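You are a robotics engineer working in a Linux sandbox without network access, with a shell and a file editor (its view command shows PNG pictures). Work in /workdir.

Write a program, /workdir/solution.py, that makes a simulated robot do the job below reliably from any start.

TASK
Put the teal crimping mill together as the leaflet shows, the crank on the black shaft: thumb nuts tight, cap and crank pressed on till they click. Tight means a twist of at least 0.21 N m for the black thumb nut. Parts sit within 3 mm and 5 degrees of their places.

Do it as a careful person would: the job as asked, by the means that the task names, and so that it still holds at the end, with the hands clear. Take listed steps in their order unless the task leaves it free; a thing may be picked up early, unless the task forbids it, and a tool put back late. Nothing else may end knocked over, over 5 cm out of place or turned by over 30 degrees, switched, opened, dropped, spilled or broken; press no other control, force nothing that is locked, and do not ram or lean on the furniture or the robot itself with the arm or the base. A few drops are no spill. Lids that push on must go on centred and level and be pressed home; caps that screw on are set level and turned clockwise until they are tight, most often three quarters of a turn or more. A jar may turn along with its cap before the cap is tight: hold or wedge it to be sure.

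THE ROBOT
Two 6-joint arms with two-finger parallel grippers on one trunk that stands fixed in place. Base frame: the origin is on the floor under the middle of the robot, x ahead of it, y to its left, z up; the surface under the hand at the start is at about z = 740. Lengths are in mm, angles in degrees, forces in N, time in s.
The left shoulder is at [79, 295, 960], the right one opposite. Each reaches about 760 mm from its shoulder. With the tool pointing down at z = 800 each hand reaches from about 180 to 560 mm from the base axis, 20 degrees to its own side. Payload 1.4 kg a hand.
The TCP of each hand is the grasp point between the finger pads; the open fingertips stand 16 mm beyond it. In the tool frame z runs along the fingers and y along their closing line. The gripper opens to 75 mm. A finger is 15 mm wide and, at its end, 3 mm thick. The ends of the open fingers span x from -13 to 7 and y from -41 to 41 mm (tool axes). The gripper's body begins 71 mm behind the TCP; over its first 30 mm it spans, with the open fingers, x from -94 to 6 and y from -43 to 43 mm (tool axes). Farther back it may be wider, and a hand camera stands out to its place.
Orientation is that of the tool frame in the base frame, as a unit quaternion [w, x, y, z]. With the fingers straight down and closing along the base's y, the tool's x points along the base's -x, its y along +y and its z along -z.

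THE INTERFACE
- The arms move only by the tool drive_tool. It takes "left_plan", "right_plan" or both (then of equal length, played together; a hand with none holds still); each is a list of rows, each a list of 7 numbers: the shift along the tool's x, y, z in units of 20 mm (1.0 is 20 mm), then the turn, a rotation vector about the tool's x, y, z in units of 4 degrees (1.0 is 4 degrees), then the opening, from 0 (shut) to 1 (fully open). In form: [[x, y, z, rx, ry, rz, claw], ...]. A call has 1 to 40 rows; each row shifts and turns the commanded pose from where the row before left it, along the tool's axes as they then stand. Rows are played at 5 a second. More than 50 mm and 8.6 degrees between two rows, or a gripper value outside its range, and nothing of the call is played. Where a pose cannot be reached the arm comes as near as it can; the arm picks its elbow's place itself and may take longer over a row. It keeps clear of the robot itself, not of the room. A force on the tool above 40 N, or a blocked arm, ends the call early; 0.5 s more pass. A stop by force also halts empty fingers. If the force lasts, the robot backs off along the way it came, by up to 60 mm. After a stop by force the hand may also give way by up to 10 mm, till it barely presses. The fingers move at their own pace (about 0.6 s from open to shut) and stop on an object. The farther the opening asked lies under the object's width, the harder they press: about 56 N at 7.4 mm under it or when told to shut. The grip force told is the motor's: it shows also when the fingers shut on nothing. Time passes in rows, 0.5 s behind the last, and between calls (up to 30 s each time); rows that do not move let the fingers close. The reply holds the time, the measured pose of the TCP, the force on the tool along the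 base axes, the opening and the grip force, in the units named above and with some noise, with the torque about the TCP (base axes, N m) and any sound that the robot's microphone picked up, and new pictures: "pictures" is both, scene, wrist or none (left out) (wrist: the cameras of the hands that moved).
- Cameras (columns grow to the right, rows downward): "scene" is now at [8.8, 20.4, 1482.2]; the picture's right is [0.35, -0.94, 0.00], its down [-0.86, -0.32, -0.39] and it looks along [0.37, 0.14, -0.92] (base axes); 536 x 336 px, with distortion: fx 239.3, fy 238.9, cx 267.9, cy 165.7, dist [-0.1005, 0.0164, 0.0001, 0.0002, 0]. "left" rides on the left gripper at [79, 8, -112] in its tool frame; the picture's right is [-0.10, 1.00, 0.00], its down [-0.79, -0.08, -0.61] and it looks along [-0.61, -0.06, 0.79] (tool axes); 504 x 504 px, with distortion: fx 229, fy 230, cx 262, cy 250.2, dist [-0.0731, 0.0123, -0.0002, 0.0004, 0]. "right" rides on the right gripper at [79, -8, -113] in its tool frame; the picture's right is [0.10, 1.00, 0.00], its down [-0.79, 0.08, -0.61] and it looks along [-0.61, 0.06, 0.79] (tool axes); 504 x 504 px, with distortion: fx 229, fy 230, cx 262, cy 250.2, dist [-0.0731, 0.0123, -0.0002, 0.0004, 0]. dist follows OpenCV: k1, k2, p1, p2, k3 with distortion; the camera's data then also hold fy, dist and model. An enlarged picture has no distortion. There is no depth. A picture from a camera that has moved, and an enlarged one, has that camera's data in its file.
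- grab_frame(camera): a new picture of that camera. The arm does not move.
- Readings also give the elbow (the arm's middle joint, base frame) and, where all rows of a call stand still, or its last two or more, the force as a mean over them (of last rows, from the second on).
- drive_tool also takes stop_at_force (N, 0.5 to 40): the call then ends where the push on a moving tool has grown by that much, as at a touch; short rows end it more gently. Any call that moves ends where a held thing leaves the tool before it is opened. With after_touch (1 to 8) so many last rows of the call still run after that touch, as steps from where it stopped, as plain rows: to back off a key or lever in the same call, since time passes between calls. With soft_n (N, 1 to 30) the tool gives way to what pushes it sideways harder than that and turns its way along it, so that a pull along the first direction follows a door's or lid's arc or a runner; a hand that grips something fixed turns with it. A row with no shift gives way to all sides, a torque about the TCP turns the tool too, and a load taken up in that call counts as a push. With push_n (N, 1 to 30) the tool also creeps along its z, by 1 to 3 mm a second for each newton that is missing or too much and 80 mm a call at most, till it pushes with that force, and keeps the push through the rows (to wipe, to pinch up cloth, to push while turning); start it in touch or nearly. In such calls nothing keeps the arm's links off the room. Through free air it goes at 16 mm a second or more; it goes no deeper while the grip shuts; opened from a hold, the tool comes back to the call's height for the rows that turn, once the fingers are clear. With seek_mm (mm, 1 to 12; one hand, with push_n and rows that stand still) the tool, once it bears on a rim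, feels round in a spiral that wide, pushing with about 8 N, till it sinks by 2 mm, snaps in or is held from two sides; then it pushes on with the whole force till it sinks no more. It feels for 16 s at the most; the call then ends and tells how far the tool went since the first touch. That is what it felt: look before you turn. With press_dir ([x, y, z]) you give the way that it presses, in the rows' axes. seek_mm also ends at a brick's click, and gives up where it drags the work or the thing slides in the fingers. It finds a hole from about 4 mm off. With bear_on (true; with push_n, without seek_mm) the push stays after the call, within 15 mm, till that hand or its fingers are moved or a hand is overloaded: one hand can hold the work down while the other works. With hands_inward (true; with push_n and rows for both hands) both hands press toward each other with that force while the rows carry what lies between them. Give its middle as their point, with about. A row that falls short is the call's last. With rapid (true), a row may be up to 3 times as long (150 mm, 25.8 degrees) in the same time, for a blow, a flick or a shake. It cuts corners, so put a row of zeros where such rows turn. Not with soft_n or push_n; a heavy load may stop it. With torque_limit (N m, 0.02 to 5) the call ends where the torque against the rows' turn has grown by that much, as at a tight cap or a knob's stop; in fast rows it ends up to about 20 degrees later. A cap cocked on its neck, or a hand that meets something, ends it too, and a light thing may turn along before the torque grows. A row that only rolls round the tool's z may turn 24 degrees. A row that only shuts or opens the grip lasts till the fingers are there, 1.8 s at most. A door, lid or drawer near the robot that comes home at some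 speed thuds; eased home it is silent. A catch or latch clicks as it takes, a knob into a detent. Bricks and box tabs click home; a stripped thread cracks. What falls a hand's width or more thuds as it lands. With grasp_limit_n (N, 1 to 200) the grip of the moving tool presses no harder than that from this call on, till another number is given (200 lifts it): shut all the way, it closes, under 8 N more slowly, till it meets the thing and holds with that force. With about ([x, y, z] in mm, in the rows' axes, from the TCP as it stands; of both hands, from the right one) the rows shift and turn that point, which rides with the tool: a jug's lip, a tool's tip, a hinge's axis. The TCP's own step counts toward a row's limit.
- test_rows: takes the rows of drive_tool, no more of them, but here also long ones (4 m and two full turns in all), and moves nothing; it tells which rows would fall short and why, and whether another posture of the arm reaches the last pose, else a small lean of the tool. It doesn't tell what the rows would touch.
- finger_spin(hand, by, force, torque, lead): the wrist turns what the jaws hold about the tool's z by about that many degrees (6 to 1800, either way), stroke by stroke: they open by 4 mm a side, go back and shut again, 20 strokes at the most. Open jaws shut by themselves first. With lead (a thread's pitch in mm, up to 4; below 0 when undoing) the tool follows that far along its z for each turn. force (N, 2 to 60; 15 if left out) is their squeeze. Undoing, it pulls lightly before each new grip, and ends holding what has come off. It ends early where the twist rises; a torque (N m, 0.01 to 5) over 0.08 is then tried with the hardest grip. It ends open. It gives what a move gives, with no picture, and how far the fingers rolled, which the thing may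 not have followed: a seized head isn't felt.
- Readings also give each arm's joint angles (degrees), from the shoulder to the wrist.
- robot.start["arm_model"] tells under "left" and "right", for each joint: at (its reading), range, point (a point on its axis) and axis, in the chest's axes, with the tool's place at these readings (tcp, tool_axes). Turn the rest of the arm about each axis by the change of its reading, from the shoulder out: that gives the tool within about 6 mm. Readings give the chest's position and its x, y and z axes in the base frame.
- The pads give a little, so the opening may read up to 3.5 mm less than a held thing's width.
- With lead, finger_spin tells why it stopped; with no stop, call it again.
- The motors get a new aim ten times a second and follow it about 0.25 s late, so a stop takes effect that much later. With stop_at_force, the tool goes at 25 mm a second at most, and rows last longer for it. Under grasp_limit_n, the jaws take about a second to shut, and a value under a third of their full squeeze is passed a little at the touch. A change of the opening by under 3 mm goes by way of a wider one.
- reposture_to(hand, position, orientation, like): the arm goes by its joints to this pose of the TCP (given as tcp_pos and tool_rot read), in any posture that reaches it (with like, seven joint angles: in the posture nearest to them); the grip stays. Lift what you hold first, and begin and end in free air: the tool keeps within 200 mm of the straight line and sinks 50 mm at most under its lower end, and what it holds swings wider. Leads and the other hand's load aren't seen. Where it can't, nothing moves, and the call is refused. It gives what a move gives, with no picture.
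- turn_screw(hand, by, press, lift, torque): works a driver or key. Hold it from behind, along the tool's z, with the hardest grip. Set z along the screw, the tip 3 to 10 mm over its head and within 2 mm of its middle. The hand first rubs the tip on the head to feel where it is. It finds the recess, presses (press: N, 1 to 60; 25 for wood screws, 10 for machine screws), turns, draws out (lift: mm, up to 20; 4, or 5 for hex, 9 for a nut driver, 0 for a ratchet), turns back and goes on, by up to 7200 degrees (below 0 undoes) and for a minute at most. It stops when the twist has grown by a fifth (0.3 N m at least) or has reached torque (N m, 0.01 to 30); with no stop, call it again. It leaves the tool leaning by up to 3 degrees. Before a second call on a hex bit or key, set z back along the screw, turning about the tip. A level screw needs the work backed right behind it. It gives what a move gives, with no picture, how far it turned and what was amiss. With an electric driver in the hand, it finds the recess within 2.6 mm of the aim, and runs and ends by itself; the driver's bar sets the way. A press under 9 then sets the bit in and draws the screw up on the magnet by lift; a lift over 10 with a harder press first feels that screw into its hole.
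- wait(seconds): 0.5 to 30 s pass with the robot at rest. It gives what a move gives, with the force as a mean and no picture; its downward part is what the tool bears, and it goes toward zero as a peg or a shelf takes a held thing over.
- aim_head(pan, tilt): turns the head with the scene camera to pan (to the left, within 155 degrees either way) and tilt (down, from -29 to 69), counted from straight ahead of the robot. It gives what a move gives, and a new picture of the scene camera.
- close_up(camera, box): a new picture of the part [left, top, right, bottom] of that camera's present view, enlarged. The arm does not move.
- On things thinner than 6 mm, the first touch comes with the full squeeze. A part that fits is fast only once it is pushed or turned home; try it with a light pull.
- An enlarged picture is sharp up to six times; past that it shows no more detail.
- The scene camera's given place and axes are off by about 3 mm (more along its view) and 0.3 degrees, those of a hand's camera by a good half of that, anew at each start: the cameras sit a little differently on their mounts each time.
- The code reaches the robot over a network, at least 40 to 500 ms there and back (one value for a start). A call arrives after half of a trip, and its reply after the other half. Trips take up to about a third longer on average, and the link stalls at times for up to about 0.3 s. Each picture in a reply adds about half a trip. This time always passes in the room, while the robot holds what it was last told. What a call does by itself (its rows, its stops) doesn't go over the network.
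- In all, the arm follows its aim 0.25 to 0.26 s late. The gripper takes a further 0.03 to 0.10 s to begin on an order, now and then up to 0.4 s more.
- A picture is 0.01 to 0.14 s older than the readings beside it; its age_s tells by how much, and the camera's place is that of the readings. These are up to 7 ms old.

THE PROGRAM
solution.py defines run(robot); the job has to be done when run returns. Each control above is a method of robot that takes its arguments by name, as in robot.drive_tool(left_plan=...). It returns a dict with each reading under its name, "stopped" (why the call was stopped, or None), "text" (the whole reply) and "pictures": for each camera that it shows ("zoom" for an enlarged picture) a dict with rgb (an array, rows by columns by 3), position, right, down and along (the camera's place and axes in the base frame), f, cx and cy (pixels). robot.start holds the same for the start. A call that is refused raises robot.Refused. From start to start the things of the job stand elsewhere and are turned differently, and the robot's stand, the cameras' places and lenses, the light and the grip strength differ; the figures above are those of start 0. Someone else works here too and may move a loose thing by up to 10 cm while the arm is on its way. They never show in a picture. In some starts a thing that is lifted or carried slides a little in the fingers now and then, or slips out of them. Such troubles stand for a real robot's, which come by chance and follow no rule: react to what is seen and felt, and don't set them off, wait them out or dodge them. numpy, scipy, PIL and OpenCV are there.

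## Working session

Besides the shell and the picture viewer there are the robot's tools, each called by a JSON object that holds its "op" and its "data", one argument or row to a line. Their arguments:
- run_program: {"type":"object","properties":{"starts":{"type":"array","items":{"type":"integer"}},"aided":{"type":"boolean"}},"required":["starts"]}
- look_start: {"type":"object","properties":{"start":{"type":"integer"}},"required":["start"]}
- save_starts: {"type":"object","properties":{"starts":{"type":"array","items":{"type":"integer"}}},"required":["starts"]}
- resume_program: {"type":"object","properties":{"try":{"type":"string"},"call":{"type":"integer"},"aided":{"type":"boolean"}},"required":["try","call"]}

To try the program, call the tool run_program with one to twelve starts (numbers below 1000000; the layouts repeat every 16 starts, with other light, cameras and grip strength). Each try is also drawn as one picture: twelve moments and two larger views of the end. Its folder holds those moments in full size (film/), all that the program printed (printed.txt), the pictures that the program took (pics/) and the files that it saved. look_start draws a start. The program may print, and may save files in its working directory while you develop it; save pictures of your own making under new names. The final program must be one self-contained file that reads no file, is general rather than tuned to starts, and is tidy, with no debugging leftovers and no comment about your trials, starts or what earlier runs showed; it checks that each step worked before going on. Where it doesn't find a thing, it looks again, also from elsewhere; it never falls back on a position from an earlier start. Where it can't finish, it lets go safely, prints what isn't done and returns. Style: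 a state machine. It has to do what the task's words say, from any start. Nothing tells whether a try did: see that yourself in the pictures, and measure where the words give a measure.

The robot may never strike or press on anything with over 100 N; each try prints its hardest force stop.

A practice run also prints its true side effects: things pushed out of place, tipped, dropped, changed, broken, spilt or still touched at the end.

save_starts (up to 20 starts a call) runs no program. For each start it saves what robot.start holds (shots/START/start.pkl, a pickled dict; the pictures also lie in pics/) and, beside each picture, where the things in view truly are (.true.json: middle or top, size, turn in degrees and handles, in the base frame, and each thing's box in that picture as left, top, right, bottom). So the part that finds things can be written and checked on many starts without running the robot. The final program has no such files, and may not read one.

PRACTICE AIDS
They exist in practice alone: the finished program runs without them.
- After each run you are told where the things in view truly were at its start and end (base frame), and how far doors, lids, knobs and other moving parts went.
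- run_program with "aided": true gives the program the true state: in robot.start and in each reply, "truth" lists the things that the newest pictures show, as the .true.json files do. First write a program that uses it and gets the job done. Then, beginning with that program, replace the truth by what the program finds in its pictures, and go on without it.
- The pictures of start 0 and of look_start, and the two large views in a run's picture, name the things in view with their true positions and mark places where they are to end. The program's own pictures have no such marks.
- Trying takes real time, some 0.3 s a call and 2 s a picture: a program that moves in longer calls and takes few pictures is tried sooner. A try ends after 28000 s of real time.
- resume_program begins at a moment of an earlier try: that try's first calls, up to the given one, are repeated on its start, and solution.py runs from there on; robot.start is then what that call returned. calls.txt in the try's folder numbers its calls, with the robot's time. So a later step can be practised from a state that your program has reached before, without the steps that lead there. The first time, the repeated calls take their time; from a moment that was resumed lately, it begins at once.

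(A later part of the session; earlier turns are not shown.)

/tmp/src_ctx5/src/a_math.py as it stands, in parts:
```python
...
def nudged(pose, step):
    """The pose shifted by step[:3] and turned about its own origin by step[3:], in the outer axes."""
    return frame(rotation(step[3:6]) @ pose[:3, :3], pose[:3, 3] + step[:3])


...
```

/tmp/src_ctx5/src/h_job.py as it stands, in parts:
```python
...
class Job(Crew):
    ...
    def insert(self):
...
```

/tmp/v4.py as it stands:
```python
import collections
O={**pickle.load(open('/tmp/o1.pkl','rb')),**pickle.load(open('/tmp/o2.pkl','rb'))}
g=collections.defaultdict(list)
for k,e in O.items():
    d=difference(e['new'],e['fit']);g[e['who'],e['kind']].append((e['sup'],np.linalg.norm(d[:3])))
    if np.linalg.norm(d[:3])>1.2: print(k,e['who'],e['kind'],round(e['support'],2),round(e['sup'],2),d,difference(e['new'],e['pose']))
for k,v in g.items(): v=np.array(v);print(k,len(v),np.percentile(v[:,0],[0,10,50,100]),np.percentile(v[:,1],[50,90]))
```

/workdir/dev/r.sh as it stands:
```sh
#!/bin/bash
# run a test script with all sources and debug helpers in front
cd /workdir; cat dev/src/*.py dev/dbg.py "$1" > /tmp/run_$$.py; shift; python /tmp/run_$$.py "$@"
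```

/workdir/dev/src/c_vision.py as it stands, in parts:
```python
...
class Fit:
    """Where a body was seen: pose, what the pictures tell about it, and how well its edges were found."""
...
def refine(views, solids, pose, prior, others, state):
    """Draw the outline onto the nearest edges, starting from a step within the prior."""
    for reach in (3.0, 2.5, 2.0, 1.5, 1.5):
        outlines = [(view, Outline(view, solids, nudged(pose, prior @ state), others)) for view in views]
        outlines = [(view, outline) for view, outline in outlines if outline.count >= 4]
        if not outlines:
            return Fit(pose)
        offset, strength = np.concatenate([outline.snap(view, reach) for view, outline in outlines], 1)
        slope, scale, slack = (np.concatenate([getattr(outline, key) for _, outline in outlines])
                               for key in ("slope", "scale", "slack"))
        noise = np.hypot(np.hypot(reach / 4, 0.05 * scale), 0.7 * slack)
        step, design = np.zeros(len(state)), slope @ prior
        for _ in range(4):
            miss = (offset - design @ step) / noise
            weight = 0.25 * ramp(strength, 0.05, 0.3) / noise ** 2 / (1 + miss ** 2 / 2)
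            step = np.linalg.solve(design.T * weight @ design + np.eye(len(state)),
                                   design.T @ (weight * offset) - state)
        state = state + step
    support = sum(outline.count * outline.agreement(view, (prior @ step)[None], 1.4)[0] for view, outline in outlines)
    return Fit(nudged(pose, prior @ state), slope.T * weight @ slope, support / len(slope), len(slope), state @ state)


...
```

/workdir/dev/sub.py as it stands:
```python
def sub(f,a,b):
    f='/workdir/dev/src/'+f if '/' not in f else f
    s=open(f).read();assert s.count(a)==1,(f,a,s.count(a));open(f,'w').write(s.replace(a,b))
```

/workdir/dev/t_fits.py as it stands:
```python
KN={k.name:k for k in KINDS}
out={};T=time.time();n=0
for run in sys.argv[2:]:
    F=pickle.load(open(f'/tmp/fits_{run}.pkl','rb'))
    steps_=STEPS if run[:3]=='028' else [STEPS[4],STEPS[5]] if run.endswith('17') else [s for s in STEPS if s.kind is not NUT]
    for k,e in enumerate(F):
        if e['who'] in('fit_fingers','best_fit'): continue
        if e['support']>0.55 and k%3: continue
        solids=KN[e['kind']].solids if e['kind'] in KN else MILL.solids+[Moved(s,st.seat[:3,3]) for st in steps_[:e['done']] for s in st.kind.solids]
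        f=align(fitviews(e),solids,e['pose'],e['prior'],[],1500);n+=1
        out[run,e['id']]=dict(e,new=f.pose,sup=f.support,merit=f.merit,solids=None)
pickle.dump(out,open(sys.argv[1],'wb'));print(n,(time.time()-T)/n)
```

View /tmp/m.png

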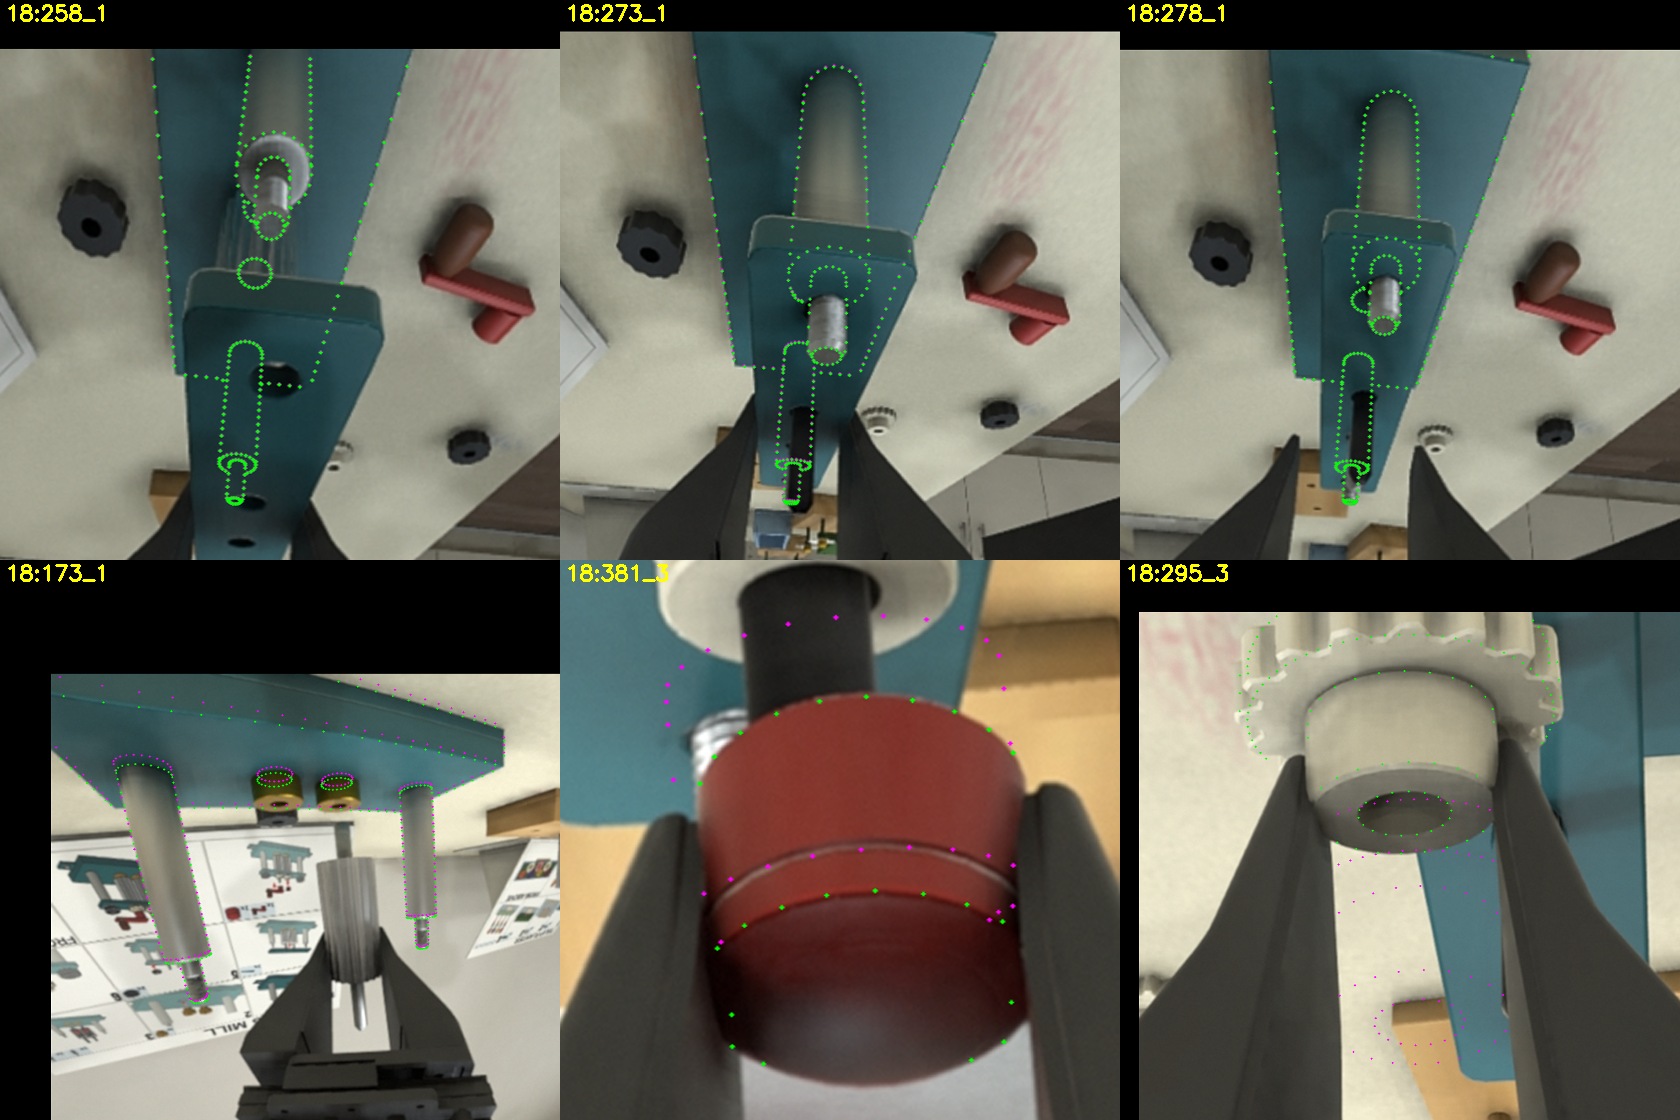

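```bash
cd /workdir; cat dev/t_survey.py; cat dev/t_plan.py; (dev/r.sh dev/t_fits.py /tmp/o1.pkl 028_start0 029_start18 029_start17 & sleep 1; dev/r.sh dev/t_fits.py /tmp/o2.pkl 028_start1 029_start20 029_start22; wait); dev/r.sh /tmp/v4.py | tail -19
```

```text
names={'brass bush':BUSH,'silver shafted roller':SILVER,'nylon gear':GEAR,'black shafted roller':BLACK,'bridge bar':BRIDGE,'black thumb nut':NUT,'red shaft cap':CAP,'red crank':CRANK}
ims=[]
for s in map(int,sys.argv[1:]):
    d=pickle.load(open(f'runs/009_start{s}/survey.pkl','rb'));t0=time.time()
    S=Survey(stitch(d['tiles']));others=[];line=f'{s}:'
    for kind,n in ((MILL,1),(BRIDGE,1),(NUT,2),(BLACK,1),(CRANK,1),(BUSH,2),(CAP,1),(SILVER,1),(GEAR,2)):
        F=S.find(kind,others,kind.rests if kind is CRANK else kind.rests[:1]);got=[]
        for sc,p in F:
            if all(np.linalg.norm(p[:3,3]-q[:3,3])>15 for _,q in got): got.append((sc,p))
        T=[np.array(t['centre']) for t in d['truth'] if names.get(t['name']) is kind]
        line+=f' {kind.name[:4]}'
        for sc,p in got[:n]:
            others.append((kind.solids,p));c=apply(p,kind.middle)
            e=min(np.linalg.norm(c-t) for t in T) if T else 0
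            line+=f' {sc:.2f}'+(f'!{e:.0f}' if e>13 else '')
        line+=f'({got[n][0]:.2f}'+(f'@{got[n][1][0,3]:.0f},{got[n][1][1,3]:.0f})' if got[n][0]>.6*got[n-1][0] else ')') if len(got)>n else '(-)'
    print(line,f'{time.time()-t0:.0f}s')
    im=overlay(S.view,others);im[S.bare>0]//=2
    cv2.imwrite(f'/tmp/sv{s}.png',im)
import os
def world(s):
    job=Job(FakeRobot(s));f=f'/tmp/world{s}.pkl'
    d=pickle.load(open(f'runs/009_start{s}/survey.pkl','rb'));S=Survey(stitch(d['tiles']))
    if not os.path.exists(f):
        job.park=lambda:0;job.head_survey=lambda:S;job.survey()
        pickle.dump([p.pose for p in (job.room.mill,*job.room.parts)],open(f,'wb'))
    for p,q in zip((job.room.mill,*job.room.parts),pickle.load(open(f,'rb'))): p.pose=q
    job.room.chart(S);job.truth=d['truth']
    for a in job.arms: a.calibrated=True
    return job
if __name__=='__main__' and len(sys.argv)>1:
  for s in map(int,sys.argv[1:]):
    job=world(s);line=f'{s} mill{job.room.mill.pose[:2,3].round()}';t0=time.time()
    for p in job.room.parts:
        T=[np.linalg.norm(p.middle-t['centre']) for t in job.truth if p.kind.name in t['name']] if p.pose is not None else [999]
        if T and min(T)>14: line+=f' BAD {p.kind.name} {min(T):.0f}'
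    n=0
    while job.todo and n<20:
        n+=1
        try: job.plan()
        except Trouble as e: line+=f' X({e})';job.todo.pop(0);continue
        m=job.move;line+=f' {m.part.kind.name[:3]}:{m.arm.name[0]}{angle(m.way.pose[:3,2],-UP):.0f}/{m.cost:.1f}'+('' if m.final else '>')
        m.part.pose=m.target
        if m.part.kind is CRANK: line+=f' w{m.way.width} yaw{heading(m.target[:2,0]):.0f}'
        if m.final: m.part.mounted=True;job.finish()
    print(line,f'{time.time()-t0:.0f}s',flush=True)
104 0.3723681408625383
180 0.46759021282196045
('029_start22', '425_1') sight_grip brass bush 0.04 0.07 [-1.1  -4.81  6.41  0.01 -0.03 -0.  ] [ 0.03 -0.16  0.16  0.01 -0.02 -0.  ]
('sight_part', 'brass bush') 16 [0.3  0.33 0.69 0.82] [0.28 5.99]
('sight_grip', 'brass bush') 110 [0.04 0.49 0.64 0.85] [0.08 0.58]
('sight_mill', 'mill') 57 [0.18 0.42 0.56 0.65] [0.14 0.53]
('sight_grip', 'silver shafted roller') 7 [0.26 0.27 0.44 0.52] [0.12 1.24]
('sight_grip', 'black shafted roller') 10 [0.34 0.36 0.44 0.51] [0.34 1.99]
('sight_grip', 'bridge bar') 10 [0.37 0.43 0.66 0.75] [0.08 0.29]
('sight_grip', 'thumb nut') 4 [0.45 0.45 0.48 0.49] [0.12 0.24]
('sight_part', 'thumb nut') 2 [0.54 0.54 0.56 0.57] [0.12 0.17]
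('sight_grip', 'gear') 16 [0.1  0.28 0.41 0.65] [ 4.02 17.94]
('sight_part', 'gear') 2 [0.56 0.57 0.59 0.62] [0.1  0.15]
('sight_mounted', 'brass bush') 1 [0.55 0.55 0.55 0.55] [0.21 0.21]
('sight_part', 'silver shafted roller') 5 [0.27 0.27 0.32 0.43] [0.16 0.6 ]
('sight_part', 'black shafted roller') 1 [0.48 0.48 0.48 0.48] [0.22 0.22]
('sight_part', 'bridge bar') 2 [0.71 0.71 0.74 0.78] [0.04 0.06]
('sight_mounted', 'gear') 1 [0.4 0.4 0.4 0.4] [0.04 0.04]
('sight_grip', 'shaft cap') 21 [0.26 0.54 0.66 0.81] [0.98 5.61]
('sight_mounted', 'shaft cap') 9 [0.67 0.7  0.74 0.8 ] [0.13 0.41]
('sight_mounted', 'thumb nut') 10 [0.48 0.49 0.54 0.6 ] [0.02 0.03]
```

```bash
cd /workdir; (dev/r.sh dev/t_survey.py 0 1 2 3 4 5 > /tmp/s1.txt & sleep 1; dev/r.sh dev/t_survey.py 6 7 8 9 10 11 > /tmp/s2.txt; wait); cat /tmp/s1.txt /tmp/s2.txt
```

```text
Traceback (most recent call last):
  File "/tmp/run_2893.py", line 1989, in <module>
    F=S.find(kind,others,kind.rests if kind is CRANK else kind.rests[:1]);got=[]
  File "/tmp/run_2893.py", line 776, in find
    score, pose = best_fit(self.view, kind, poses, prior, others)
                  ~~~~~~~~^^^^^^^^^^^^^^^^^^^^^^^^^^^^^^^^^^^^^^^
  File "/tmp/run_2893.py", line 688, in best_fit
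    return max(((likeness(view, kind, fit, others), fit.pose) for fit in fits),
  File "/tmp/run_2893.py", line 688, in <genexpr>
    return max(((likeness(view, kind, fit, others), fit.pose) for fit in fits),
                 ~~~~~~~~^^^^^^^^^^^^^^^^^^^^^^^^^
  File "/tmp/run_2893.py", line 673, in likeness
    return math.sqrt(fit.support * edges) * (0.4 + 0.6 * filled(view, kind.solids, fit.pose, still)[0])
           ~~~~~~~~~^^^^^^^^^^^^^^^^^^^^^
ValueError: math domain error
Traceback (most recent call last):
  File "/tmp/run_2900.py", line 1989, in <module>
    F=S.find(kind,others,kind.rests if kind is CRANK else kind.rests[:1]);got=[]
  File "/tmp/run_2900.py", line 776, in find
    score, pose = best_fit(self.view, kind, poses, prior, others)
                  ~~~~~~~~^^^^^^^^^^^^^^^^^^^^^^^^^^^^^^^^^^^^^^^
  File "/tmp/run_2900.py", line 688, in best_fit
    return max(((likeness(view, kind, fit, others), fit.pose) for fit in fits),
  File "/tmp/run_2900.py", line 688, in <genexpr>
    return max(((likeness(view, kind, fit, others), fit.pose) for fit in fits),
                 ~~~~~~~~^^^^^^^^^^^^^^^^^^^^^^^^^
  File "/tmp/run_2900.py", line 673, in likeness
    return math.sqrt(fit.support * edges) * (0.4 + 0.6 * filled(view, kind.solids, fit.pose, still)[0])
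           ~~~~~~~~~^^^^^^^^^^^^^^^^^^^^^
ValueError: math domain error
```

```bash
cd /workdir; cat > /tmp/e3.py <<'E'
import sys; sys.path.insert(0,'/workdir/dev')
from sub import sub
sub('c_vision.py','''    return Fit(nudged(pose, prior @ state), slope.T * weight @ slope, support / len(slope), len(slope), state @ state)''','''    support = max(0.0, float(support) / len(slope))
    return Fit(nudged(pose, prior @ state), slope.T * weight @ slope, support, len(slope), state @ state)''')
E
python /tmp/e3.py; export OMP_NUM_THREADS=1 OPENBLAS_NUM_THREADS=1; (dev/r.sh dev/t_survey.py 0 1 2 3 4 5 > /tmp/s1.txt & sleep 1; dev/r.sh dev/t_survey.py 6 7 8 9 10 11 > /tmp/s2.txt; wait); cat /tmp/s1.txt /tmp/s2.txt
```

```text
0: base 0.59(0.09) brid 0.75(0.11) thum 0.66 0.63(0.08) blac 0.43(0.13) cran 0.39(0.14) bras 0.77 0.69(0.18) shaf 0.54(0.17) silv 0.34(0.14) gear 0.41 0.36(0.22@570,536) 25s
1: base 0.60(0.06) brid 0.73(0.10) thum 0.67 0.65(0.15) blac 0.44(0.09) cran 0.56(0.11) bras 0.67 0.67(0.21) shaf 0.56(0.17) silv 0.38(0.30@296,248) gear 0.41 0.39(0.20) 26s
2: base 0.61(0.08) brid 0.72(0.10) thum 0.66 0.64(0.09) blac 0.43(0.05) cran 0.57(0.12) bras 0.70 0.67(0.22) shaf 0.58(0.18) silv 0.37!14(0.12) gear 0.42 0.40(0.21) 23s
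3: base 0.59(0.08) brid 0.74(0.10) thum 0.67 0.65(0.07) blac 0.46(0.06) cran 0.59(0.10) bras 0.69 0.66(0.23) shaf 0.57(0.18) silv 0.37(0.27@534,-135) gear 0.44 0.39(0.16) 23s
4: base 0.59(0.08) brid 0.73(0.09) thum 0.65 0.64(0.10) blac 0.43(0.03) cran 0.57(0.13) bras 0.76 0.73(0.22) shaf 0.59(0.13) silv 0.39(0.27@481,570) gear 0.40 0.40(0.19) 24s
5: base 0.58(0.06) brid 0.70(0.11) thum 0.65 0.65(0.11) blac 0.42(0.00) cran 0.54(0.10) bras 0.65 0.65(0.19) shaf 0.50(0.18) silv 0.38(0.33@321,70) gear 0.44 0.41(0.04) 23s
6: base 0.57(0.09) brid 0.74(0.09) thum 0.67 0.64(0.12) blac 0.43(0.06) cran 0.56(0.13) bras 0.71 0.46(0.22) shaf 0.58(0.26) silv 0.38(0.34@288,123) gear 0.41 0.39(0.13) 25s
7: base 0.57(0.10) brid 0.73(0.08) thum 0.68 0.59(0.11) blac 0.43(0.00) cran 0.53(0.10) bras 0.67 0.61(0.19) shaf 0.53(0.22) silv 0.39(0.26@251,80) gear 0.42 0.40(0.24) 25s
8: base 0.60(0.07) brid 0.75(0.09) thum 0.68 0.68(0.07) blac 0.44(0.09) cran 0.53(0.10) bras 0.69 0.67(0.22) shaf 0.56(0.08) silv 0.41(0.15) gear 0.42 0.39(0.17) 24s
9: base 0.57(0.07) brid 0.74(0.10) thum 0.66 0.63(0.10) blac 0.41(0.04) cran 0.54(0.12) bras 0.73 0.66(0.21) shaf 0.60(0.25) silv 0.38(0.11) gear 0.40 0.38(0.05) 24s
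10: base 0.59(0.06) brid 0.73(0.03) thum 0.65 0.65(0.10) blac 0.43(0.07) cran 0.59(0.10) bras 0.72 0.66(0.22) shaf 0.54(0.18) silv 0.42(0.12) gear 0.42 0.42(0.20) 23s
11: base 0.57(0.09) brid 0.72(0.10) thum 0.67 0.65(0.08) blac 0.44(0.03) cran 0.56(0.12) bras 0.73 0.65(0.20) shaf 0.57(0.18) silv 0.40(0.12) gear 0.37 0.36(0.18) 22s
```

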